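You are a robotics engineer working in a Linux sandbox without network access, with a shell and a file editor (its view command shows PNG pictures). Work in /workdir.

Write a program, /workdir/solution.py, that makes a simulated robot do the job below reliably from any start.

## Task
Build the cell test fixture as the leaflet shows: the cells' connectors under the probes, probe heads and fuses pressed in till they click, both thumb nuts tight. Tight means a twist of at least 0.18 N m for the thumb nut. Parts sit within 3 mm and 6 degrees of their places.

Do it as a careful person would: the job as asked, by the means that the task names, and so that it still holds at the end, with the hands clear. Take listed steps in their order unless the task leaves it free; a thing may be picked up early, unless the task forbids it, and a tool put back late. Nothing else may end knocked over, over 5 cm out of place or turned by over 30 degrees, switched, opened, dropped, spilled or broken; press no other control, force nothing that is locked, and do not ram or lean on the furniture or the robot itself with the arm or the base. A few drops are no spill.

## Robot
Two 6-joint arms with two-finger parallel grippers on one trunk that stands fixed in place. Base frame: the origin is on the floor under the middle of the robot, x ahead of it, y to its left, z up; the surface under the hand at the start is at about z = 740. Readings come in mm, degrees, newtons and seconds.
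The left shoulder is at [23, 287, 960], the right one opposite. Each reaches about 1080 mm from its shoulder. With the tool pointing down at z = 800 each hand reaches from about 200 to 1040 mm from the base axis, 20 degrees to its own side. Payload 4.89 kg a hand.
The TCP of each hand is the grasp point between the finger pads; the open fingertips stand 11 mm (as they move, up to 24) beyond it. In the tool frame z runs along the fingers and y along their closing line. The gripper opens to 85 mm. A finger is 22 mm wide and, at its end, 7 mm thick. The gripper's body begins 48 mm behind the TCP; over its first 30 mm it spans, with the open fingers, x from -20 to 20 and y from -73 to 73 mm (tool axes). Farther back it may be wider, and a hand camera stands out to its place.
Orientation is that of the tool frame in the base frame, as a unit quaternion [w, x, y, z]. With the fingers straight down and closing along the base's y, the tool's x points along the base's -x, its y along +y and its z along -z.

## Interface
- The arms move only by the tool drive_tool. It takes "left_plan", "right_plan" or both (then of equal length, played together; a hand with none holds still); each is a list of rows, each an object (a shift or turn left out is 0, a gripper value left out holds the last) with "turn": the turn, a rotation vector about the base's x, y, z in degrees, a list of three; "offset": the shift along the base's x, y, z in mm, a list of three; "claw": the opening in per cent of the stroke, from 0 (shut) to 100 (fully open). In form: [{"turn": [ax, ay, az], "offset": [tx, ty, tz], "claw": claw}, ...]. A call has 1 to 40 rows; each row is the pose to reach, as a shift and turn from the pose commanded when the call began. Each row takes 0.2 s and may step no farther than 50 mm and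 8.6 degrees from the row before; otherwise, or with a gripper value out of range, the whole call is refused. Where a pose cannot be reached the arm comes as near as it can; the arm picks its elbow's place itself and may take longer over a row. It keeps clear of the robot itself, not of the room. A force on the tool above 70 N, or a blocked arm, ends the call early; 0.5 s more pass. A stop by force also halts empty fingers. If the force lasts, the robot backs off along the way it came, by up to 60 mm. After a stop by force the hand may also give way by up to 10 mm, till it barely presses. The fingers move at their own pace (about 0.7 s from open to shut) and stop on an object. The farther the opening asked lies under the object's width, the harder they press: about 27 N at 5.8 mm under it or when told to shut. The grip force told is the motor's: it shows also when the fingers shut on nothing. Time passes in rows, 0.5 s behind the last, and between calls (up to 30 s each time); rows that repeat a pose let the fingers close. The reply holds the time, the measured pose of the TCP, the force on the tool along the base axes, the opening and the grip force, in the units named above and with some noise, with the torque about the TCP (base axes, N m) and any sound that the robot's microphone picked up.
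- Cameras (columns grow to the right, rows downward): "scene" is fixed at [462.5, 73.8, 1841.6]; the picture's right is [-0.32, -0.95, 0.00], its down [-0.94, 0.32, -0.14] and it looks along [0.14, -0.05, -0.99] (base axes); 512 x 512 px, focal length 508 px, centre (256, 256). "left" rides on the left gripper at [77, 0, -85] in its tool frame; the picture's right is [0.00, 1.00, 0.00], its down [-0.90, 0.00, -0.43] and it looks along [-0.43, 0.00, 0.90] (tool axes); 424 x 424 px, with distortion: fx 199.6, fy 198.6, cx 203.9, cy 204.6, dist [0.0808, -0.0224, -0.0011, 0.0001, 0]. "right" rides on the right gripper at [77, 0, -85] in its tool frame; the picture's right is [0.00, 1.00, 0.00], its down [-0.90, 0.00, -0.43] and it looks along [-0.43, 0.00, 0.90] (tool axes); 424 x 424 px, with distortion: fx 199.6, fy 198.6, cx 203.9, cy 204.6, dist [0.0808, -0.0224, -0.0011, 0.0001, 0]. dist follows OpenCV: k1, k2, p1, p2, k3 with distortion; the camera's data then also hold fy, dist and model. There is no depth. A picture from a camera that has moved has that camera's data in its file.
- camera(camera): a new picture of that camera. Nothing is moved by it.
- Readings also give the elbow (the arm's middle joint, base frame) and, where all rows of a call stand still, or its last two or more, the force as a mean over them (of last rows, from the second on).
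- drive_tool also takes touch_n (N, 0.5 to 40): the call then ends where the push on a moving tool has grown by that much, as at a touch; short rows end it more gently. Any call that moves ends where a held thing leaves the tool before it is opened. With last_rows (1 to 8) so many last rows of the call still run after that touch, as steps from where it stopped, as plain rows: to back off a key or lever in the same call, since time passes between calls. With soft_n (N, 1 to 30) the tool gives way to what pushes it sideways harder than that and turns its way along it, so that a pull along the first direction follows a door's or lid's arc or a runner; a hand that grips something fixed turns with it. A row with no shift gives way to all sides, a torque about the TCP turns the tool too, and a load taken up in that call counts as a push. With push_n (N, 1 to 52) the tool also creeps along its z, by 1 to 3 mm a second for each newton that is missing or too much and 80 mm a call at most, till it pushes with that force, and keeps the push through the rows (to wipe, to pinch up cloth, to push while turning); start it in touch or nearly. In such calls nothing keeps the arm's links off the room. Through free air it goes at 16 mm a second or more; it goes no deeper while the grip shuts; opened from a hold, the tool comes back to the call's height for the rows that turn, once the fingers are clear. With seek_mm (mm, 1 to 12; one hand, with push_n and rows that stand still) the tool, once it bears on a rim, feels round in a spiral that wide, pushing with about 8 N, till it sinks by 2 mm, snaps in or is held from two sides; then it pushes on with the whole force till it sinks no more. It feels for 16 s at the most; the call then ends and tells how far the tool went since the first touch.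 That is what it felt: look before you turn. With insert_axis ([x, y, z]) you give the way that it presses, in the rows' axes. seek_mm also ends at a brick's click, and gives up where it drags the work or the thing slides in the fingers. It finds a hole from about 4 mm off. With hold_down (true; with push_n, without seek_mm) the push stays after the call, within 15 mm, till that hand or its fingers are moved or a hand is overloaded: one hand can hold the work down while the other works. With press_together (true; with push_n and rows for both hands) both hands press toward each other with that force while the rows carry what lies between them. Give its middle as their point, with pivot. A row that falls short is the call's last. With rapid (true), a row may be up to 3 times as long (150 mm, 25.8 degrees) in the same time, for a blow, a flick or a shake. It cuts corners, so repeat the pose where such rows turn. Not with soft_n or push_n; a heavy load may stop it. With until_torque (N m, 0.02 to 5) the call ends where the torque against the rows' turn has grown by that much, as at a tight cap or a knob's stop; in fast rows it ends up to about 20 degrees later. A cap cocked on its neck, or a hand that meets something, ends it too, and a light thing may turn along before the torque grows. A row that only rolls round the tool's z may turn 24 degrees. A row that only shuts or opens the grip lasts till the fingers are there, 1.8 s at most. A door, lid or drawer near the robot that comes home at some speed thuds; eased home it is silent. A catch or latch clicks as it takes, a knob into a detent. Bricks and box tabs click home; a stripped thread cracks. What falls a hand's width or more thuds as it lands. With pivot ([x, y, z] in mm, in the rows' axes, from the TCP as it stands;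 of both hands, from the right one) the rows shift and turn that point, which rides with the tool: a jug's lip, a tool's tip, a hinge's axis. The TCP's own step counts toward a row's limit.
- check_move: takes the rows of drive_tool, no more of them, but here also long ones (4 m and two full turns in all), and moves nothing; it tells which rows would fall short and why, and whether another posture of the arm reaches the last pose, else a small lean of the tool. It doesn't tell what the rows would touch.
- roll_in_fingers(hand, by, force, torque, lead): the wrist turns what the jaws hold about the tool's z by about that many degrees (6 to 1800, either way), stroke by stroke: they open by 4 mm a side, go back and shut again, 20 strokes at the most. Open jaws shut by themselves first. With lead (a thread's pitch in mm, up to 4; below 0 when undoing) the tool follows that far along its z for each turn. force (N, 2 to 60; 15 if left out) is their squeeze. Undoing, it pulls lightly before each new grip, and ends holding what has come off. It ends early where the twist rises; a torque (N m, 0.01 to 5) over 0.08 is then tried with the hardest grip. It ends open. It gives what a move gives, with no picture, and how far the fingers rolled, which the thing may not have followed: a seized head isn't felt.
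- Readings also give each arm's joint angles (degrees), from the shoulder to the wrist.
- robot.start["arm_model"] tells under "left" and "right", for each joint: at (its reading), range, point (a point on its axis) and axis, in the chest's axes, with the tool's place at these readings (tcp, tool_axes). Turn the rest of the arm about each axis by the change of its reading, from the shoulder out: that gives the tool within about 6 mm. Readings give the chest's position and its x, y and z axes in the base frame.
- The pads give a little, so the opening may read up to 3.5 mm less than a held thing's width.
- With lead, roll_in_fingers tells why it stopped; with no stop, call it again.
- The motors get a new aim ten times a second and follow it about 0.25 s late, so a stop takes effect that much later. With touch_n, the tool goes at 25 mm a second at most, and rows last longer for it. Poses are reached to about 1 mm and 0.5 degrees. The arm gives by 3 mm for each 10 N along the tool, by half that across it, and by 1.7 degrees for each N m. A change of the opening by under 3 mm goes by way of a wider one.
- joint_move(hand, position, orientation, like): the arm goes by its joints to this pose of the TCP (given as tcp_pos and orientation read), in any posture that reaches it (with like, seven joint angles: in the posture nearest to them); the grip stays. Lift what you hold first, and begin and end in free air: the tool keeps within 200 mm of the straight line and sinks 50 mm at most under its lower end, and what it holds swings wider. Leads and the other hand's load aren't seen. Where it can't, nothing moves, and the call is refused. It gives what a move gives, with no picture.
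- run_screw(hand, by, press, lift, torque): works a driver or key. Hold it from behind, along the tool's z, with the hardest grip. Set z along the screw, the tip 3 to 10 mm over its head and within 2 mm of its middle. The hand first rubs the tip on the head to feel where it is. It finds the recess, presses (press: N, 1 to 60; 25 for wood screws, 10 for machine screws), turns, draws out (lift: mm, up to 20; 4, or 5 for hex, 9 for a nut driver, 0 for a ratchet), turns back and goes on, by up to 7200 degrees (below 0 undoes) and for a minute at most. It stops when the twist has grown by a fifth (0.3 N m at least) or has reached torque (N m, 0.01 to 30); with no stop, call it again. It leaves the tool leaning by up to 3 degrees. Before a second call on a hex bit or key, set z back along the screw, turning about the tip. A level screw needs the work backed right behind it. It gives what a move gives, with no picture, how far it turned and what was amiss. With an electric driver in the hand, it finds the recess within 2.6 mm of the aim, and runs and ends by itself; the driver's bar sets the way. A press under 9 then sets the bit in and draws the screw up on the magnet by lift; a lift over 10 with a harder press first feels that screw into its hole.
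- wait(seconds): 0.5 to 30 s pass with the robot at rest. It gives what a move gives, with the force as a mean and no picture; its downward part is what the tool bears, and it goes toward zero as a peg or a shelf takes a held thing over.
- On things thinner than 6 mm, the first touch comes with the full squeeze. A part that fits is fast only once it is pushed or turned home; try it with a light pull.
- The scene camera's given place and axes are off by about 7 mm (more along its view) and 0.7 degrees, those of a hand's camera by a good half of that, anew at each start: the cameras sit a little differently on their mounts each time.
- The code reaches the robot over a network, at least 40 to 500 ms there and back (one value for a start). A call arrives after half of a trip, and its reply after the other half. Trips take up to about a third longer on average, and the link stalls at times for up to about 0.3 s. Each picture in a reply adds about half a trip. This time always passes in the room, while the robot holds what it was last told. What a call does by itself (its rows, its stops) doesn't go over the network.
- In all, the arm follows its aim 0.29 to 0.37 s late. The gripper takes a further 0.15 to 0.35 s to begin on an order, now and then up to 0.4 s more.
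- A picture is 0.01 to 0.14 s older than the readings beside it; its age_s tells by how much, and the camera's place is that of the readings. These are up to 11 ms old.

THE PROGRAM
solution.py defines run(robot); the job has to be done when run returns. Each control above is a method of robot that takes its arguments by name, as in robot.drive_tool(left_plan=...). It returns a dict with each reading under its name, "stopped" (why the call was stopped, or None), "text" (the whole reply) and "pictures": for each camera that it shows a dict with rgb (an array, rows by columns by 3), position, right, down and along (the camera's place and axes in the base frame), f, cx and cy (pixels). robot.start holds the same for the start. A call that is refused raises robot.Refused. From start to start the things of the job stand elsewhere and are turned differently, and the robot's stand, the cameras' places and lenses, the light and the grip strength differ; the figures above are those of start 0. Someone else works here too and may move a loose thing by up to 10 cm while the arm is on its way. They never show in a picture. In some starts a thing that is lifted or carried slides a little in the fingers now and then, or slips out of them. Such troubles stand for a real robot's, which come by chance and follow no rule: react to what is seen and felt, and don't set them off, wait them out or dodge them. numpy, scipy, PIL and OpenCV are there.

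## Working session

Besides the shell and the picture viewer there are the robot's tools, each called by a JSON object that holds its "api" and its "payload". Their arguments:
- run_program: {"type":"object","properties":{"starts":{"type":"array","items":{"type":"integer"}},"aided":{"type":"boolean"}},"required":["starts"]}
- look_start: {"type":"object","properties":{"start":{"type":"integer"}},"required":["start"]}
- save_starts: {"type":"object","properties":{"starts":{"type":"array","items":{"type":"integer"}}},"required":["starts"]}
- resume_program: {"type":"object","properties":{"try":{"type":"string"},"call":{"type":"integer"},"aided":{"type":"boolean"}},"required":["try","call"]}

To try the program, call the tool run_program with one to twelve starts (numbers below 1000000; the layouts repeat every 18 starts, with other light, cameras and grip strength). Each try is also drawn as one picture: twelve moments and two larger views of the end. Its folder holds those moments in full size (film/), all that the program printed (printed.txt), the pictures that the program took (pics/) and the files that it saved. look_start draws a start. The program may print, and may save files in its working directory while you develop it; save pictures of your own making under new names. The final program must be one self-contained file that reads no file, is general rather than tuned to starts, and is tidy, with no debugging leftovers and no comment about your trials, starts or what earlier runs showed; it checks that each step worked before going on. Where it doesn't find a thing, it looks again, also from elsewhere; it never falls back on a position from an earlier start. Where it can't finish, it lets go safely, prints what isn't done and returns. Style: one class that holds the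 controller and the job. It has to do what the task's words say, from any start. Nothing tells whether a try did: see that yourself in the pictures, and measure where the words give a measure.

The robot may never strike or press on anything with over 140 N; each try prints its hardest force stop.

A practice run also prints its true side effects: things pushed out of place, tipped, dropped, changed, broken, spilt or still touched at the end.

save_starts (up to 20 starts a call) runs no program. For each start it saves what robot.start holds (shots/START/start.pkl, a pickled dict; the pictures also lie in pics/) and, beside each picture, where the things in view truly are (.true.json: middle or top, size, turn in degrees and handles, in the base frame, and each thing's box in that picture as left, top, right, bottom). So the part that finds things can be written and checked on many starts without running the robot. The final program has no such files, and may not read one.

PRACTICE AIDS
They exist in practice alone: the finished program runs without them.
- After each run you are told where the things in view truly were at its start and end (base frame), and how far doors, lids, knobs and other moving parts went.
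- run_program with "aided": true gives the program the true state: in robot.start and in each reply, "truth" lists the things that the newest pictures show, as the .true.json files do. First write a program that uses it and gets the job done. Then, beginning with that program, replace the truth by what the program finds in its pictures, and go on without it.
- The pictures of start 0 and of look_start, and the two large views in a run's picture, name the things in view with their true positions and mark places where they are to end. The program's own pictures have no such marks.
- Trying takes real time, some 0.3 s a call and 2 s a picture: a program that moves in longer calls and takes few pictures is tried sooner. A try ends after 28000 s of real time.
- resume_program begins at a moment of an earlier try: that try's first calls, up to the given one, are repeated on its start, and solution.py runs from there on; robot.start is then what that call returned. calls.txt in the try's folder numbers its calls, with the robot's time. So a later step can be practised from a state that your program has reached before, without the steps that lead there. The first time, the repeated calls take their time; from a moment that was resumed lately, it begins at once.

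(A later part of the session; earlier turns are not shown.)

```bash
cd /workdir && cat src/e_job.py
```

```text
# ---------------------------------------------------------------- the job

# Each step: the kind of part, its seat on the base, and how far above the seat it first meets it.
STEPS = [
    (LONG_NEST, shift(-45, 9.5, PLATE), 7), (SHORT_NEST, shift(22.6, 24.5, PLATE), 7),
    (LONG_CELL, shift(-45, 9.5, PLATE + NEST_FLOOR) @ turn(z=90), 5),
    (SHORT_CELL, shift(22.6, 24.5, PLATE + NEST_FLOOR) @ turn(z=90), 5),
    *((SLEEVE, shift(side * POST_X, POST_Y, PLATE), 54) for side in SIGNS),
    (BAR, shift(0, POST_Y, PLATE + 26), 28),
    *((HEAD, shift(side * WINDOW_X, POST_Y, PLATE + 14), 22) for side in SIGNS),
    *((BUSH, shift(side * POST_X, POST_Y, PLATE + 36), 18) for side in SIGNS),
    *((NUT, shift(side * POST_X, POST_Y, PLATE + 46), 8) for side in SIGNS),
    *((kind, shift(x, SOCKET_Y, SOCKET_TOP - 12), 12)
      for kind, x in zip((RED_FUSE, YELLOW_FUSE), SOCKET_XS)),
]
CELLS, PLUGS = (LONG_CELL, SHORT_CELL), (HEAD, RED_FUSE, YELLOW_FUSE)
BENCH_MIDDLE, BENCH_SPAN = (720.0, 0.0), 640
NEAR_VIEWS = [(560, 430, 0), (560, 130, 0)]
FAR_VIEWS = [(820, 80, -90), (800, 400, 90), (740, 330, 0)]
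RELAYS = [(560, 0), (450, 120), (450, -120), (700, 0)]
STROKE = 85.0
GIVE = 0.47
NUT_TORQUE, NUT_LEAD = 0.26, 1.25

# Where a part is to be put: on which thing (None for the table), its possible poses there, how far
# above them it first meets something, and how far the hand may lean.
Place = namedtuple("Place", "anchor poses entry lean")


class Setback(Exception):
    """A step did not work out, but may be tried again."""


class FixtureBuilder:
    """Drives the two arms, keeps track of the things on the table and builds the fixture."""

    def __init__(self, robot):
        self.robot = robot
        self.reading = robot.start
        chest = np.array(robot.start["chest position"])
        self.shoulders = {hand: chest + robot.start["arm_model"][hand]["point"][0] for hand in SIDES}
        self.aims = {hand: self.tool(hand) for hand in SIDES}
        self.mounts = {hand: np.zeros(6) for hand in SIDES}
        self.levels = dict.fromkeys(SIDES, 740.0)
        self.hand = "left"
        self.held = None
        self.sunk = 0.0
        self.clicked = False
        self.views = []
        self.outline = None
        self.base, self.leaflet, self.holder, self.rest = (
            SimpleNamespace(kind=kind, pose=None) for kind in (BASE, LEAFLET, HOLDER, CELL_REST))
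        self.parts = [SimpleNamespace(kind=kind, pose=None, last=None, seat=seat, entry=entry,
                                      fitted=False) for kind, seat, entry in STEPS]
        self.things = [self.base, self.leaflet, self.holder, self.rest, *self.parts]

    # ------------------------------------------------------------ readings and plain moves

    def tool(self, hand=None):
        hand = hand or self.hand
        pose = shift(*self.reading[f"{hand}_tcp_pos"])
        w, x, y, z = self.reading[f"{hand}_orientation"]
        pose[:3, :3] = Rotation.from_quat([x, y, z, w]).as_matrix()
        return pose

    def opening(self):
        return self.reading[f"{self.hand}_width"]

    def level(self):
        return self.levels[self.hand]

    def aim(self):
        """The best guess of the commanded pose.

        Every move lands with a little scatter, and a push leaves the command under the tool.
        """
        aim, tool = self.aims[self.hand], self.tool()
        near = length((aim - tool)[:3, 3]) < 4
        return shift(z=-self.sunk) @ (between(aim, tool, 0.5) if near else tool)

    def drive(self, rows, **options):
        self.reading = self.robot.drive_tool(**{f"{self.hand}_plan": rows}, **options)
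        self.clicked |= any(sound in self.reading["text"] for sound in ("snap", "click"))
        if self.held and self.opening() < self.held.width - 6:
            part, self.held, self.sunk = self.held.part, None, 0.0
            part.pose, part.last = None, self.tool()[:3, 3]
            raise Setback("it slipped out of the fingers")
        return self.reading["stopped"]

    def arm(self, pose, hand=None):
        hand = hand or self.hand
        return arm_at(self.shoulders[hand], SIDES[hand], pose)

    def sweep(self, start, goal):
        """The poses of a straight move that keeps the wrist within its range."""
        one, two = (coordinates(pose, self.arm(pose).heading) for pose in (start, goal))
        step = two - one
        count = int(max(length(step[:3]) / 40, (length(step[3:5]) + abs(step[5])) / 7.5)) + 1
        return [tool_pose(one + step * (index + 1) / count) for index in range(count)]

    def move(self, goal, **options):
        """Goes straight to a pose. Gives the reason if it was stopped."""
        start, self.sunk = self.aim(), 0.0
        poses = self.sweep(start, goal)
        for first in range(0, len(poses), 22):
            leg = poses[first:first + 22]
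            stopped = self.drive([{"offset": (pose - start)[:3, 3].tolist(),
                                   "turn": turn_between(start, pose).tolist()}
                                  for pose in leg + leg[-1:]], **options)
            start = self.aims[self.hand] = self.tool() if stopped else leg[-1]
            if stopped:
                return stopped
        return None

    def go(self, goal):
        stopped = self.move(goal)
        if stopped or length((self.tool() - goal)[:3, 3]) > 15:
            raise Setback(f"a move fell short ({stopped})")

    def settle(self, goal, points, tolerance):
        """Repeats small moves till these points of the tool frame are where the goal has them."""
        for attempt in range(12):
            error = np.abs(carry(self.tool(), points) - carry(goal, points))
            limit = np.array(tolerance) * (1 + attempt / 8)
            if length(error[:, :2]).max() < limit[0] and error[:, 2].max() < limit[1]:
                return
            if self.move(shift(z=limit[1] * 0.5 * (-1) ** attempt) @ goal, touch_n=6):
                return

    def grip(self, opening):
        if abs(opening - self.opening()) > 3 or self.reading[f"{self.hand}_grasp_force"] > 5:
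            self.drive([{"claw": float(np.clip(100 * opening / STROKE, 0, 100))}] * 2)

    def push(self, force, rows, **options):
        """Creeps straight down till the hand pushes with this force. Gives how far it went."""
        height = self.tool()[2, 3]
        self.drive([{"offset": [0, 0, 0]}] * rows, push_n=force, insert_axis=[0, 0, -1], **options)
        self.aims[self.hand] = self.tool()
        self.sunk = GIVE * max(0.0, self.reading[f"{self.hand}_force"][2])
        return height - self.tool()[2, 3]

    # ------------------------------------------------------------ moves among the things

    def obstacles(self, *but):
        but += (self.held.part,) if self.held else ()
        return np.concatenate([np.zeros((0, 3))] + [
            carry(thing.pose, thing.kind.body) for thing in self.things
            if thing.pose is not None and not any(thing is other for other in but)])

    def clearance(self, pose, opening, points, hand=None, loaded=True):
        """How near the hand, its wrist and what it holds come to these points or the table."""
        joints = self.arm(pose, hand).joints
        local = carry(inverse(pose), points)
        near = local[length(local) < 170]
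        high = points[points[:, 2] > joints[:, 2].min() - JOINT_RADIUS - 40]
        gaps = [distance(hand_shape(opening), near),
                distance(CAMERA_SHAPE, local[local[:, 2] < -20]),
                carry(pose, CAMERA_CORNERS)[:, 2].min() - self.level(),
                joints[:, 2].min() - self.level() - JOINT_RADIUS,
                *(length(high - joint).min(initial=np.inf) - JOINT_RADIUS for joint in joints)]
        if self.held and loaded:
            gaps.append(distance(self.held.part.kind.blocks, carry(inverse(self.held.pose), near)))
        return min(gaps)

    def reachable(self, pose):
        """The pose, drawn toward the shoulder as far as it is out of reach."""
        for _ in range(80):
            if self.arm(pose).spare > -6:
                break
            inward = (self.shoulders[self.hand] - pose[:3, 3])[:2]
            pose = shift(*5 * inward / length(inward)) @ pose
        return pose

    def above(self, pose, opening=0.0):
        """The lowest pose over this one at which the hand and its load are well clear."""
        opening, points = max(opening, self.opening()), self.obstacles()
        lowest = carry(pose, [0, 0, fingertip(opening)])[2]
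        if self.held:
            lowest = min(lowest, carry(pose @ self.held.pose, self.held.part.kind.body)[:, 2].min())
        for rise in max(0.0, self.level() + 55 - lowest) + np.arange(0, 260, 8):
            raised = self.reachable(shift(z=rise) @ pose)
            if self.clearance(raised, opening, points) > 16:
                return raised
        raise Setback("there is no room for the hand")

    def rise(self):
        goal = self.above(self.tool())
        if length((goal - self.tool())[:3, 3]) > 5:
            self.go(goal)

    def travel(self, goal):
        """Goes to a pose in free air, over or round what stands between."""
        self.rise()
        start, points = self.tool(), self.obstacles()
        floor = max(start[2, 3], goal[2, 3])
        for back, rise in product((0, 100, 200), (0, 25, 50, 80, 130)):
            ends = [self.reachable(shift(-back, 0, floor + rise - pose[2, 3]) @ pose)
                    for pose in (start, goal)]
            corners = [start, *ends, goal]
            if back + rise == 0 and abs(start[2, 3] - goal[2, 3]) < 25:
                corners = [start, goal]
            poses = [pose for pair in zip(corners, corners[1:]) for pose in self.sweep(*pair)[:-1]]
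            if all(self.clearance(pose, self.opening(), points) > 12 for pose in poses):
                for corner, following in zip(corners[1:], corners[2:]):
                    if min(length((corner - other)[:3, 3]) for other in (self.tool(), following)) > 8:
                        self.go(corner)
                self.go(goal)
                return
        raise Setback("there is no free way for the hand")

    def park(self):
        self.travel(shift(430, 480 * SIDES[self.hand], self.level() + 280) @ DOWN)

    def use(self, hand):
        if hand != self.hand:
            self.park()
            self.hand = hand

    def hands(self):
        """The hands that are free to work, the one in use first."""
        return [self.hand] + [hand for hand in SIDES if hand != self.hand and not self.held]

    # ------------------------------------------------------------ looking

    def look(self):
        picture = self.robot.camera(camera=self.hand)["pictures"][self.hand]
        blockers = [(hand_shape(self.opening()), self.tool())]
        if self.held:
            blockers.append((self.held.part.kind.blocks, self.tool() @ self.held.pose))
        return make_view(picture, self.mounts[self.hand], blockers)

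    def look_round(self, place, stations):
        """Pictures of a place from several sides; each station is a spin and a height."""
        self.rise()
        if not self.held:
            self.grip(STROKE)
        heading, views = self.arm(shift(*place) @ DOWN).heading, []
        for spin, height in stations:
            pose = shift(*place[:2], self.level() + height) @ turn(z=heading + spin) @ DOWN
            self.travel(self.above(pose))
            views.append(self.look())
        return views

    def scan(self, spots):
        """Takes pictures of the table from above with both hands."""
        for hand in self.hands():
            self.use(hand)
            for x, y, yaw in spots:
                side = SIDES[hand]
                pose = shift(x, y * side, self.level() + 220) @ turn(z=yaw * side) @ DOWN
                if self.clearance(pose, STROKE, self.obstacles()) > 30:
                    self.travel(self.reachable(pose))
                    self.grip(STROKE)
                    self.views.append(self.look())
            spots = spots[::-1]

    def blockers(self, thing):
        """The shapes that may hide a thing, or be taken for it."""
        but = [thing, self.held.part] if self.held else [thing]
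        return shapes_of(self.things, *but)

    def masks(self, thing, height):
        """Those parts of the blockers that rise above the level on which a thing rests."""
        return [([block for block in blocks
                  if carry(pose, hull(block))[:, 2].max() > height + 2 or height < self.level() + 2],
                 pose) for blocks, pose in self.blockers(thing)]

    def spot(self, thing):
        """Looks for an upright thing all over the table in the pictures of the scans."""
        middle, span = np.array([*BENCH_MIDDLE, self.level()]), BENCH_SPAN
        if thing.kind in CELLS and self.rest.pose is not None:
            along = CELL_REST_X if thing.kind is LONG_CELL else -CELL_REST_X
            middle, span = carry(self.rest.pose, [along, 0, CELL_REST_TOP]), 25
        score, pose = search(thing.kind, np.eye(4), self.views, self.masks(thing, middle[2]),
                             middle, span, self.outline)
        thing.pose = pose if score > FOUND else None

    def survey(self):
        """Finds the things on the table and calibrates both hands."""
        self.hand = "right"
        self.park()
        self.hand = "left"
        middle = np.array([*BENCH_MIDDLE, self.level()])
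        for spots in (NEAR_VIEWS, FAR_VIEWS):
            self.scan(spots)
            self.outline = table_outline(self.views, middle, BENCH_SPAN + 60)
            self.leaflet.pose = None
            self.spot(self.base)
            self.spot(self.leaflet)
        large = [part for part in self.parts if part.kind.radius > 25]
        for thing in (self.holder, self.rest, *large):
            self.spot(thing)
        if self.base.pose is None:
            raise Setback("the base is not to be seen")
        for hand in self.hands():
            self.use(hand)
            self.calibrate()
        for kind in (*PLUGS, SLEEVE, NUT, BUSH):
            for part in self.parts:
                if part.kind is kind:
                    self.spot(part)

    def free_spot(self, near, room, *but):
        """The place closest to near that has bare table all round it."""
        middle = np.array([*near[:2], self.level()])
        spots, maps = ground(self.views, ["table"], [], middle, 350, 5)
        free = np.uint8(maps["table"] > 0.8)
        for x, y, _ in (self.obstacles(*but) - spots[0, 0]) / 5:
            cv2.circle(free, (round(x), round(y)), 1, 0, -1)
        gaps = 5 * cv2.distanceTransform(np.pad(free, 1), cv2.DIST_L2, 5)[1:-1, 1:-1]
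        cost = length(spots - middle) + 20 * np.maximum(room - gaps, 0)
        return spots[np.unravel_index(cost.argmin(), cost.shape)]

    def calibrate(self):
        """Feels the table's height, and measures how the hand's camera sits on its mount."""
        shoulder = self.shoulders[self.hand]
        place = min((thing.pose[:3, 3] for thing in (self.base, self.holder)
< truncated lines 318-337 >
..."""Fits a thing's edges, starting from a pose. Gives the pose found and its support."""
        spins_unseen = not thing.kind.symmetry and abs(pose[2, 2]) > 0.9
        spread = [4, 4, depth, tilt, tilt, 0 if spins_unseen else 8]
        return fit(thing.kind, pose, views, self.blockers(thing), spread)

    def sight(self, thing, view):
        """Measures a thing anew, round where it was. Gives by how much it has shifted and turned."""
        kind, before = thing.kind, thing.pose
        middle = np.array([*before[:2, 3], carry(before, kind.body)[:, 2].min()])
        best = self.measure(thing, before, [view])
        for span in (20, 130):
            if best[1] < CLEAR:
                score, pose = search(kind, shift(*-middle) @ before, [view],
                                     self.masks(thing, middle[2]), middle, span, self.outline)
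                found = self.measure(thing, pose, [view])
                if score > FOUND and found[1] > best[1] + 0.05:
                    best = found
        if best[1] < SEEN:
            return np.inf, np.inf
        self.update(thing, min(alike(kind, best[0]),
                               key=lambda pose: length(turn_between(pose, before))))
        return apart(kind, before, thing.pose)

    def update(self, thing, pose):
        if thing is self.base:
            for part in self.parts:
                if part.fitted:
                    part.pose = pose @ inverse(thing.pose) @ part.pose
        thing.pose = pose

    def supports(self, thing, place):
        """The level surfaces near a place on which a thing may rest: their heights and outlines."""
        yield self.level(), self.outline
        for blocks, pose in self.blockers(thing):
            for block in solids(blocks):
                corners = carry(pose, hull(block))
                if (thing.kind.grips and blocks is not LEAFLET.blocks and block.deep > 25
                        and block.wide > 30 and length((corners - place)[:, :2]).min() < 130):
                    yield corners[:, 2].max(), corners[:, :2]

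    def locate(self, thing, place):
        """Looks for a thing near a place from three sides, however it lies. Tells if it is there."""
        pose = shift(*place[:2], self.level() + 100) @ DOWN
        self.use(max(self.hands(), key=lambda hand: min(self.arm(pose, hand).spare, 0)))
        views = self.look_round(place, ((-120, 100), (0, 100), (120, 100)))
        guesses = [self.base.pose @ thing.seat] if thing.kind.grips else []
        for stance, (height, outline) in product(thing.kind.stances, self.supports(thing, place)):
            score, pose = search(thing.kind, stance, views, self.masks(thing, height),
                                 np.array([*place[:2], height]), 170, outline)
            if score > FOUND:
                guesses.append(pose)
        best = None, SEEN
        for guess, (depth, tilt, doubt) in product(guesses, ((1, 0, 0), (5, 15, 0.1))):
            pose, support = self.measure(thing, guess, views, depth, tilt)
            if support - doubt > best[1]:
                best = pose, support - doubt
        if best[0] is not None:
            self.update(thing, best[0])
        return best[0] is not None

    def seek(self, part):
        """Looks for a part where it was last, and then all over the table."""
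        if part.last is not None and self.locate(part, part.last):
            return
        self.views, tried = [], []
        self.scan(NEAR_VIEWS + FAR_VIEWS)
        middle = np.array([*BENCH_MIDDLE, self.level()])
        for _ in range(3):
            _, pose = max((search(part.kind, stance, self.views, self.blockers(part) + tried, middle,
                                  BENCH_SPAN, self.outline) for stance in part.kind.stances),
                          key=lambda found: found[0])
            if self.locate(part, pose[:3, 3]):
                return
            tried.append(([disc(0, 0, 200, 0, 1)], shift(*pose[:2, 3], self.level())))
        raise Setback("it is not to be found")

    # ------------------------------------------------------------ choosing a grasp

    def strain(self, hand, pose, opening, points, rise, lean=60):
        """What speaks against working at this tool pose; infinite where it cannot be done."""
        tilt = tilt_of(-pose[:3, 2])
        if tilt > lean + 3 or abs(pose[2, 1]) > 0.3:
            return np.inf
        arm = self.arm(pose, hand)
        spare = min(arm.spare, self.arm(shift(z=rise) @ pose, hand).spare)
        spin = abs(coordinates(pose, arm.heading)[5] - arm.heading)
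        if spare < 0 or spin > 168 - 0.4 * tilt:
            return np.inf
        gap = self.clearance(shift(z=3) @ pose, opening, points, hand, loaded=False)
        if gap < 2:
            return np.inf
        return tilt + 60 / gap + (spin / 60) ** 2 + max(0, 30 - spare) / 4

    def places(self, part, to_seat=True):
        """Where a part may go next, best first: its seat, or a place to take it anew from."""
        kind, on_top = part.kind, part.pose[2, 2] < -0.5
        if to_seat:
            yield Place(self.base, alike(kind, part.seat), part.entry, 0 if kind is NUT else 20)
        if kind in PLUGS and not on_top and self.holder.pose is not None:
            depth = kind.blocks[0].foot
            pockets = [shift(x, 0, HOLDER.height - depth)
                       for x in ((-75, 25) if kind is HEAD else (-25, 75))]
            for pocket in sorted(pockets, key=lambda pose: abs((self.holder.pose @ pose)[1, 3])):
                yield Place(self.holder, alike(kind, pocket), depth, 60)
            return
        for near in RELAYS:
            spot = shift(*self.free_spot(np.array(near), kind.radius + 50, part))
            for stance in kind.stances[1:-1] if on_top else kind.stances[:1]:
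                yield Place(None, [spot @ turn(z=yaw) @ stance for yaw in range(0, 360, 30)], 0, 60)

    def target(self, part, place, hand, grasp, width, points):
        """The strain of the easiest way to put a part in a place with this grasp, and its pose.

        On the table it is best turned as it will be on its seat.
        """
        options = []
        for pose in place.poses:
            placed = place.anchor.pose @ pose if place.anchor else pose
            strain = self.strain(hand, placed @ grasp, width + 8, points, place.entry + 10, place.lean)
            if not place.anchor:
                strain += 0.2 * apart(part.kind, placed, self.base.pose @ part.seat)[1]
            options.append((strain, pose))
        return min(options, key=lambda option: option[0])

    def plan(self, part):
        """The hand and the grasp that bring a part to the best place that it can get to."""
        kind, points = part.kind, self.obstacles(part)
        for place in self.places(part):
            moves = []
            for (direction, width), flip, angle in product(kind.grips, (0, 180), range(-180, 180, 10)):
                axis = (turn(z=direction + flip - 90) @ turn(y=angle))[:3, 2]
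                if tilt_of(place.poses[0][:3, :3] @ axis) > place.lean + 3:
                    continue
                for hand in SIDES:
                    options = []
                    for source in alike(kind, part.pose):
                        grasp = grasp_on(kind, direction + flip, width, angle, [source, place.poses[0]])
                        options.append(SimpleNamespace(
                            cost=self.strain(hand, source @ grasp, width + 14, points, 50),
                            hand=hand, grasp=grasp, width=width, source=source))
                    move = min(options, key=lambda option: option.cost)
                    if move.cost < np.inf:
                        move.cost += self.target(part, place, hand, move.grasp, width, points)[0]
                        move.cost += 5 * (width != kind.grips[0][1]) + 2 * (hand != self.hand)
                        moves.append(move)
            best = min(moves, key=lambda move: move.cost, default=None)
            if best and best.cost < np.inf:
                return best
        part.pose, part.last = None, part.pose[:3, 3]
        raise Setback("no hand can take it")

    # ------------------------------------------------------------ taking and putting

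    def confirm(self, part, shift_limit, turn_limit):
        """Measures a part anew, and makes sure that it is still about where it was."""
        shifted, turned = self.sight(part, self.look())
        if shifted == np.inf:
            part.pose, part.last = None, part.pose[:3, 3]
            raise Setback("it is not where it was")
        if shifted > shift_limit or turned > turn_limit:
            raise Setback("it is not quite where it was")

    def take(self, part):
        move = self.plan(part)
        self.use(move.hand)
        part.pose, opening = move.source, move.width + 14
        self.travel(self.above(part.pose @ move.grasp, opening))
        self.grip(opening)
        self.confirm(part, 10, 15)
        overlap = fingertip(move.width) - carry(inverse(move.grasp), part.kind.body)[:, 2].min()
        self.go(part.pose @ move.grasp @ shift(z=-overlap - 8))
        self.confirm(part, 2.5, 6)
        goal = part.pose @ move.grasp
        self.move(goal @ shift(z=-1), touch_n=6)
        self.settle(goal, np.array([[0, 0, 20]]), (1.2, 0.8))
        if self.tool()[2, 3] < goal[2, 3] + 3:
            self.grip(0)
        if not -4.5 < self.opening() - move.width < 2.5:
            self.grip(opening)
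            self.go(goal @ shift(z=-overlap - 8))
            raise Setback("the fingers did not close on it")
        pose = inverse(move.grasp)
        pose[[0, 2], 3] = (inverse(self.tool()) @ part.pose)[[0, 2], 3]
        self.held = SimpleNamespace(part=part, pose=pose, width=self.opening(), tries=0)

    def check_hold(self, view):
        """Measures how the part now sits between the fingers."""
        held, tool = self.held, self.tool()
        own = SimpleNamespace(**{**vars(view), "blockers": view.blockers[:1]})
        pose, support = fit(held.part.kind, tool @ held.pose, [own], [],
                            [1.5, 0.5, 0.5, 0, 2, 0.5], axes=tool)
        if support > 0.5:
            held.pose = inverse(tool) @ pose

    def choose_place(self):
        """The best place for the part in the hand, and its pose there."""
        held, points = self.held, self.obstacles()
        for place in self.places(held.part, to_seat=held.tries < 3):
            strain, pose = self.target(held.part, place._replace(lean=place.lean + 4), self.hand,
                                       inverse(held.pose), held.width, points)
            if strain < np.inf:
                return place, pose
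        raise Setback("there is no place for it")

    def align(self, place, pose):
        """Brings the held part just over a place. Gives the tool's pose for the part to sit there."""
        held = self.held

        def goal():
            return (place.anchor.pose @ pose if place.anchor else pose) @ inverse(held.pose)

        def check(limit):
            view = self.look()
            self.check_hold(view)
            shifted = self.sight(place.anchor, view)[0] if place.anchor else 0
            if shifted == np.inf:
                self.locate(place.anchor, place.anchor.pose[:3, 3])
            if shifted > limit:
                raise Setback(f"the {place.anchor.kind.name} is not where it was")

        self.travel(self.above(goal()))
        check(10)
        self.go(shift(z=place.entry + 9) @ goal())
        check(2.5)
        self.settle(shift(z=place.entry + 4) @ goal(), carry(held.pose, held.part.kind.body),
                    (0.55 if place.anchor else 2.0, 2.0))
        return goal()

    def lower(self, height, entry):
        """Lowers the held part to this height of the tool, feeling for the way in if it must."""
        self.push(5, min(40, int(entry / 1.4) + 9))
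        for options in ({}, {"seek_mm": 2}, {"seek_mm": 4}):
            if self.tool()[2, 3] < height or (options and not entry):
                break
            self.push(9, 8, **options)
        return self.tool()[2, 3] < height

    def press_home(self):
        for force in (10, 16, 24, 34):
            self.push(force, 8)
            if self.clicked:
                return True
        return False

    def tighten(self):
        self.held = None
        for _ in range(4):
            self.reading = self.robot.roll_in_fingers(
                hand=self.hand, by=1800, torque=NUT_TORQUE, lead=NUT_LEAD)
            self.aims[self.hand], self.sunk = self.tool(), 0.0
            if "twist" in self.reading["text"]:
                return True
        return False

    def put(self):
        """Puts the held part on its seat, or in a place from which it can be taken anew."""
        held, part, kind = self.held, self.held.part, self.held.part.kind
        place, pose = self.choose_place()
        held.tries += 1
        self.rise()
        self.check_hold(self.look())
        goal, on_seat = self.align(place, pose), place.anchor is self.base
        self.clicked = False
        play = 6.5 if on_seat and kind in (*PLUGS, NUT) else 2.0
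        done = self.lower(goal[2, 3] + play, place.entry)
        if place.anchor and not done:
            raise Setback("it does not go in")
        if on_seat and kind in PLUGS:
            done = self.press_home()
        elif on_seat and kind is NUT:
            done = self.tighten()
        self.left = self.tool()[2, 3] - goal[2, 3]
        part.pose, self.held = goal @ held.pose, None
        self.grip(held.width + 8)
        self.go(shift(z=min(kind.height - kind.low, 18) + 14) @ self.tool())
        if on_seat:
            self.check_seat(part, done)

    def check_seat(self, part, done):
        """Looks whether a part that has been let go sits where it belongs."""
        seat = part.pose
        pose, support = self.measure(part, seat, [self.look()], depth=0.5)
        shifted, turned = apart(part.kind, seat, pose)
        if not done or (support > CLEAR and (shifted > 3 or turned > 6)):
            raise Setback("it does not sit right")
        part.fitted = True

    # ------------------------------------------------------------ the whole job

    def install(self, part):
        for _ in range(14):
            try:
                if not self.held:
                    if part.pose is None:
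                        self.seek(part)
                    self.take(part)
                self.put()
            except (Setback, self.robot.Refused) as setback:
                print(f"{part.kind.name}: {setback}")
            if part.fitted:
                return
        raise Setback(f"the {part.kind.name} could not be fitted")

    def build(self):
        if self.outline is None:
            self.survey()
        for part in self.parts:
            if not part.fitted:
                self.install(part)
        self.park()


def run(robot):
    FixtureBuilder(robot).build()
```

```bash
cd /workdir && sed -n 300,345p src/e_job.py; cat tmp/debug.py; cat tmp/drop.py tmp/dropdata.py
```

```text
                if part.kind is kind:
                    self.spot(part)

    def free_spot(self, near, room, *but):
        """The place closest to near that has bare table all round it."""
        middle = np.array([*near[:2], self.level()])
        spots, maps = ground(self.views, ["table"], [], middle, 350, 5)
        free = np.uint8(maps["table"] > 0.8)
        for x, y, _ in (self.obstacles(*but) - spots[0, 0]) / 5:
            cv2.circle(free, (round(x), round(y)), 1, 0, -1)
        gaps = 5 * cv2.distanceTransform(np.pad(free, 1), cv2.DIST_L2, 5)[1:-1, 1:-1]
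        cost = length(spots - middle) + 20 * np.maximum(room - gaps, 0)
        return spots[np.unravel_index(cost.argmin(), cost.shape)]

    def calibrate(self):
        """Feels the table's height, and measures how the hand's camera sits on its mount."""
        shoulder = self.shoulders[self.hand]
        place = min((thing.pose[:3, 3] for thing in (self.base, self.holder)
                     if thing.pose is not None), key=lambda point: length(point - shoulder))
        spot = self.free_spot(place + 0.1 * (shoulder - place), 60)
        self.grip(0)
        self.travel(shift(*spot) @ shift(z=130) @ DOWN)
        self.go(shift(z=-75) @ self.tool())
        self.push(4, 28)
        if self.push(4, 5) > 0.5 and self.push(4, 20) > 20:
            raise Setback("the table is not where it should be")
        self.levels[self.hand] = self.tool()[2, 3] - fingertip(0)
        self.go(shift(z=110) @ self.tool())
        views = self.look_round(place, ((-135, 130), (-45, 170), (45, 130), (135, 170)))
        near = [thing for thing in (self.base, self.holder, *self.parts) if thing.pose is not None
                and not thing.kind.by_outline and length(thing.pose[:3, 3] - place) < 220]
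        for thing in near:
            thing.pose[2, 3] = self.level()
        fit_mount(near, views)
        self.views += views

    def measure(self, thing, pose, views, depth=1.0, tilt=0.0):
        """Fits a thing's edges, starting from a pose. Gives the pose found and its support."""
        spins_unseen = not thing.kind.symmetry and abs(pose[2, 2]) > 0.9
        spread = [4, 4, depth, tilt, tilt, 0 if spins_unseen else 8]
        return fit(thing.kind, pose, views, self.blockers(thing), spread)

    def sight(self, thing, view):
        """Measures a thing anew, round where it was. Gives by how much it has shifted and turned."""
        kind, before = thing.kind, thing.pose
        middle = np.array([*before[:2, 3], carry(before, kind.body)[:, 2].min()])
import pickle as _pk, traceback as _tb, time as _tm
_print = print
_LOG = open('log.txt', 'w'); _FITS = []
NAMES={'base':'fixture base','long nest':'long cell nest','short nest':'short cell nest','long cell':'long reference cell','short cell':'short reference cell','sleeve':'spacer sleeve','bar':'probe bar','bush':'clamp bush','red fuse':'red fuse plug','yellow fuse':'yellow fuse plug'}
def _log(*a): print(*a, file=_LOG, flush=True)
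def _r(v, n=1): return ','.join(f'{x:.{n}f}' for x in np.ravel(v))
def _p(p): return 'None' if p is None else f'({_r(p[:3,3])} y{yaw_of(p):.1f} t{tilt_of(p[:3,2]):.1f})'
class _Proxy:
    def __init__(s, r): s.r = r; s.start = r.start; s.Refused = r.Refused; s.n = 0; s.truth = []; s.b = None; s.keys = set(r.start)
    def __getattr__(s, name):
        f = getattr(s.r, name)
        def call(**k):
            o = f(**k); s.n += 1; h = s.b.hand
            if name == 'camera':
                s.truth = o.get('truth', []); return o
            opts = {a: b for a, b in k.items() if 'plan' not in a and a not in('insert_axis','hand')}
            rows = k.get(h + '_plan', [{}])
            new = {a: b for a, b in o.items() if a not in s.keys and a != 'truth' and 'allow' not in a}
            extra = [l for l in o['text'].split('\n') if not l.startswith(('clock', 'left_', 'right_', 'chest', 'left joints', 'right joints'))]
            _log(f"  #{s.n} {h[0]} {name[:4]} n{len(rows)}", 'claw%.0f' % rows[-1]['claw'] if 'claw' in rows[-1] else _r(rows[-1].get('offset', [])), opts or '', '->', _r(o[h + '_tcp_pos']), 'F', _r(o[h + '_force']), 'T', _r(o[h + '_wrist_torque'], 2), 'w', o[h + '_width'], o[h + '_grasp_force'], ' | '.join(extra))
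            return o
        return call
def _true(kind, pose):
    c = [t for t in _R.truth if t['name'] == NAMES.get(kind.name, kind.name)]
    if not c or pose is None: return ''
    mid = carry(pose, [0, 0, kind.height / 2]); t = min(c, key=lambda t: length(np.array(t['centre']) - mid))
    return f"err {_r(mid - t['centre'])} yaw {wrapped((yaw_of(pose) - t['yaw']) * 360 / kind.symmetry) * kind.symmetry / 360 if kind.symmetry else 0:.1f} tilt {t['tilt']}"
_fit0, _search0, _view0 = fit, search, make_view
def make_view(*a):
    v = _view0(*a); v.n = _R.n; v.hand = _R.b.hand; v.truth = _R.truth; return v
def fit(kind, pose, views, blockers, spread, *a, **k):
    out, sup = _fit0(kind, pose, views, blockers, spread, *a, **k)
    tool = _R.b.tool(); held = _R.b.held and _R.b.held.part.kind is kind and not blockers
    d = (out - pose)[:3, 3]
    _log(f"    {'HOLD' if held else 'fit'} {kind.name} v{[v.n for v in views]} {_p(out)} sup {sup:.2f} d(tool) {_r(d @ tool[:3, :3], 2)} rot {_r(turn_between(pose, out) @ tool[:3, :3])}", _true(kind, out))
    _FITS.append(dict(kind=kind.name, start=pose, out=out, sup=sup, held=bool(held), tool=tool, spread=spread, blockers=[([tuple(b) for b in B], P) for B, P in blockers], views=[dict(n=v.n, hand=v.hand, mount=v.mount.copy(), blockers=[([tuple(b) for b in B], P) for B, P in v.blockers]) for v in views]))
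    return out, sup
def search(kind, stance, views, blockers, middle, span, *a, **k):
    sc, pose = _search0(kind, stance, views, blockers, middle, span, *a, **k)
    _log(f"    search {kind.name} span {span} {sc:.2f} {_p(pose)}"); return sc, pose
def _wrap(name, before=None, after=None):
    f = getattr(FixtureBuilder, name, None)
    if f is None: return
    def g(s, *a, **k):
        if before: _log(before(s, *a))
        try: o = f(s, *a, **k)
        except Setback as e:
            _log(f'!! {name}: {e}'); raise
        if after: _log(after(s, o, *a))
        return o
    setattr(FixtureBuilder, name, g)
_RESUME = None
def _save(s, p):
    st = dict(n=_R.n, aims=s.aims, mounts=s.mounts, levels=s.levels, hand=s.hand, outline=s.outline, shoulders=s.shoulders, things=[{k: v for k, v in vars(t).items() if k != 'kind'} for t in s.things], views=[v.n for v in s.views])
    for v in s.views:
        if v.n not in _VIEWS: _VIEWS[v.n] = dict(vars(v), rgb=v.rgb.astype(np.uint8), tones=None, blockers=[([tuple(b) for b in B], P) for B, P in v.blockers])
    _STATES[_R.n] = st
    return f'== {p.kind.name} at #{_R.n} t={s.reading["clock"]} cpu {_tm.process_time():.0f}'
_STATES, _VIEWS = {}, {}
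def _load(s):
    states, views = _pk.load(open(f'/workdir/runs/{_RESUME[0]}/states.pkl', 'rb')); st = states[_RESUME[1]]; _R.n = st['n']
    for k in ('aims', 'mounts', 'levels', 'hand', 'outline', 'shoulders'): setattr(s, k, st[k])
    for t, d in zip(s.things, st['things']): vars(t).update(d)
    s.views = [SimpleNamespace(**dict(views[n], rgb=views[n]['rgb'], tones=tones_of(views[n]['rgb'].astype(np.float32)), blockers=[([Block(*b) for b in B], P) for B, P in views[n]['blockers']])) for n in st['views']]
_wrap('install', _save)
_wrap('plan', None, lambda s, m, *a: f'  PLAN {m.hand} cost {m.cost:.0f} w {m.width} lean {tilt_of(-m.grasp[:3,2]):.0f} from {_p(m.source)}')
_wrap('choose_place', None, lambda s, o: f'  PLACE {o[0].anchor.kind.name if o[0].anchor else "table"} {_p(o[1])}')
_wrap('take'); _wrap('seek', lambda s, p: _save(s, p).replace('==', '  SEEK'))
_wrap('locate', None, lambda s, o, t, p: f'  LOCATE {o} {_p(t.pose)} {_true(t.kind, t.pose)}')
_wrap('calibrate', None, lambda s, o: f'  CAL {s.hand} level {s.level():.2f} mount {_r(s.mounts[s.hand], 2)}')
_wrap('put', None, lambda s, o: f'  LEFT {s.left:.1f}')
_run0 = run
def run(robot):
    global _R
    _R = _Proxy(robot); init = FixtureBuilder.__init__
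    def keep(s, r):
        _R.b = s
        if _RESUME and 'arm_model' not in r.start: r.start = dict(r.start, arm_model={h: {'point': [[0, 0, 0]]} for h in SIDES})
        init(s, r)
        if _RESUME: _load(s)
    FixtureBuilder.__init__ = keep
    t = _tm.process_time()
    globals()['print'] = lambda *a, **k: _print(*a, **k) if k else None
    try: _run0(_R)
    except Exception: _log(_tb.format_exc()); _print(_tb.format_exc()[-150:])
    _log(f'END calls {_R.n} cpu {_tm.process_time() - t:.0f}')
    _pk.dump(_FITS, open('fits.pkl', 'wb')); _pk.dump((_STATES, _VIEWS), open('states.pkl', 'wb'))
_CASES = []
_lr0 = FixtureBuilder.look_round
def _lr(s, place, stations):
    views = _lr0(s, place, stations)
    _CASES.append(dict(n=_R.n, place=place, part=getattr(s, '_cur', None), level=s.level(), outline=s.outline, truth=[v.truth for v in views], things=[{k: v for k, v in vars(t).items() if k != 'kind'} for t in s.things],
        views=[dict(vars(v), rgb=v.rgb.astype(np.uint8), tones=None, mount=v.mount.copy(), blockers=[([tuple(b) for b in B], P) for B, P in v.blockers]) for v in views]))
    _pk.dump(_CASES, open('cases.pkl', 'wb'))
    return views
FixtureBuilder.look_round = _lr
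_in0 = FixtureBuilder.install
def _in(s, part):
    s._cur = [t is part for t in s.things].index(True); return _in0(s, part)
FixtureBuilder.install = _in
_align0 = FixtureBuilder.align
def _align(s, place, pose):
    part = s.held.part
    rng = np.random.default_rng(int(abs(s.tool()[:3, 3].sum()) * 10))
    if not getattr(part, 'dropped', 0) and place.anchor is s.base:
        part.dropped = 1
        goal, start = s.above(place.anchor.pose @ pose @ inverse(s.held.pose)), s.tool()
        way = (goal - start)[:3, 3] * [1, 1, 0]; d = length(way)
        back = rng.choice([rng.uniform(15, 60), rng.uniform(40, 140), rng.uniform(15, max(d, 16))])
        mid = between(start, goal, max(0, 1 - back / d)); mid[2, 3] = goal[2, 3]
        s.travel(s.above(mid)); s.held = None
        s.drive([{'offset': (way / d * k).tolist(), 'claw': 100} for k in (5, 15, 25)]); s.aims[s.hand] = s.tool()
        part.pose, part.last = None, s.tool()[:3, 3]
        _log(f'DROP {part.kind.name} back {back:.0f}')
        raise Setback('dropped')
    return _align0(s, place, pose)
FixtureBuilder.align = _align
exec_drop = True
FixtureBuilder.tighten = lambda s: True
def _install(s, part):
    s._cur = [t is part for t in s.things].index(True); _log(_save(s, part)); seeks = 0
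    for _ in range(5):
        try:
            if not s.held:
                if part.pose is None:
                    seeks += 1
                    if seeks > 1 or part.last is None or not s.locate(part, part.last): break
                    if part.kind in (NUT, RED_FUSE, YELLOW_FUSE) and part.pose[2, 2] > .9: break
                s.take(part)
            s.put()
        except (Setback, s.robot.Refused) as e: _log('   setback', e)
        if part.fitted: return
    _log('SKIP', part.kind.name); part.fitted = True
    if s.held: s.held = None; s.grip(60)
    if part.pose is None:
        c = [t for t in _R.truth if t['name'] == NAMES.get(part.kind.name, part.kind.name)]
        if c and part.last is not None:
            t = min(c, key=lambda t: length(t['centre'] - part.last)); part.pose = shift(*t['centre']) @ turn(z=t['yaw']) @ shift(z=-part.kind.height / 2)
FixtureBuilder.install = _install
```

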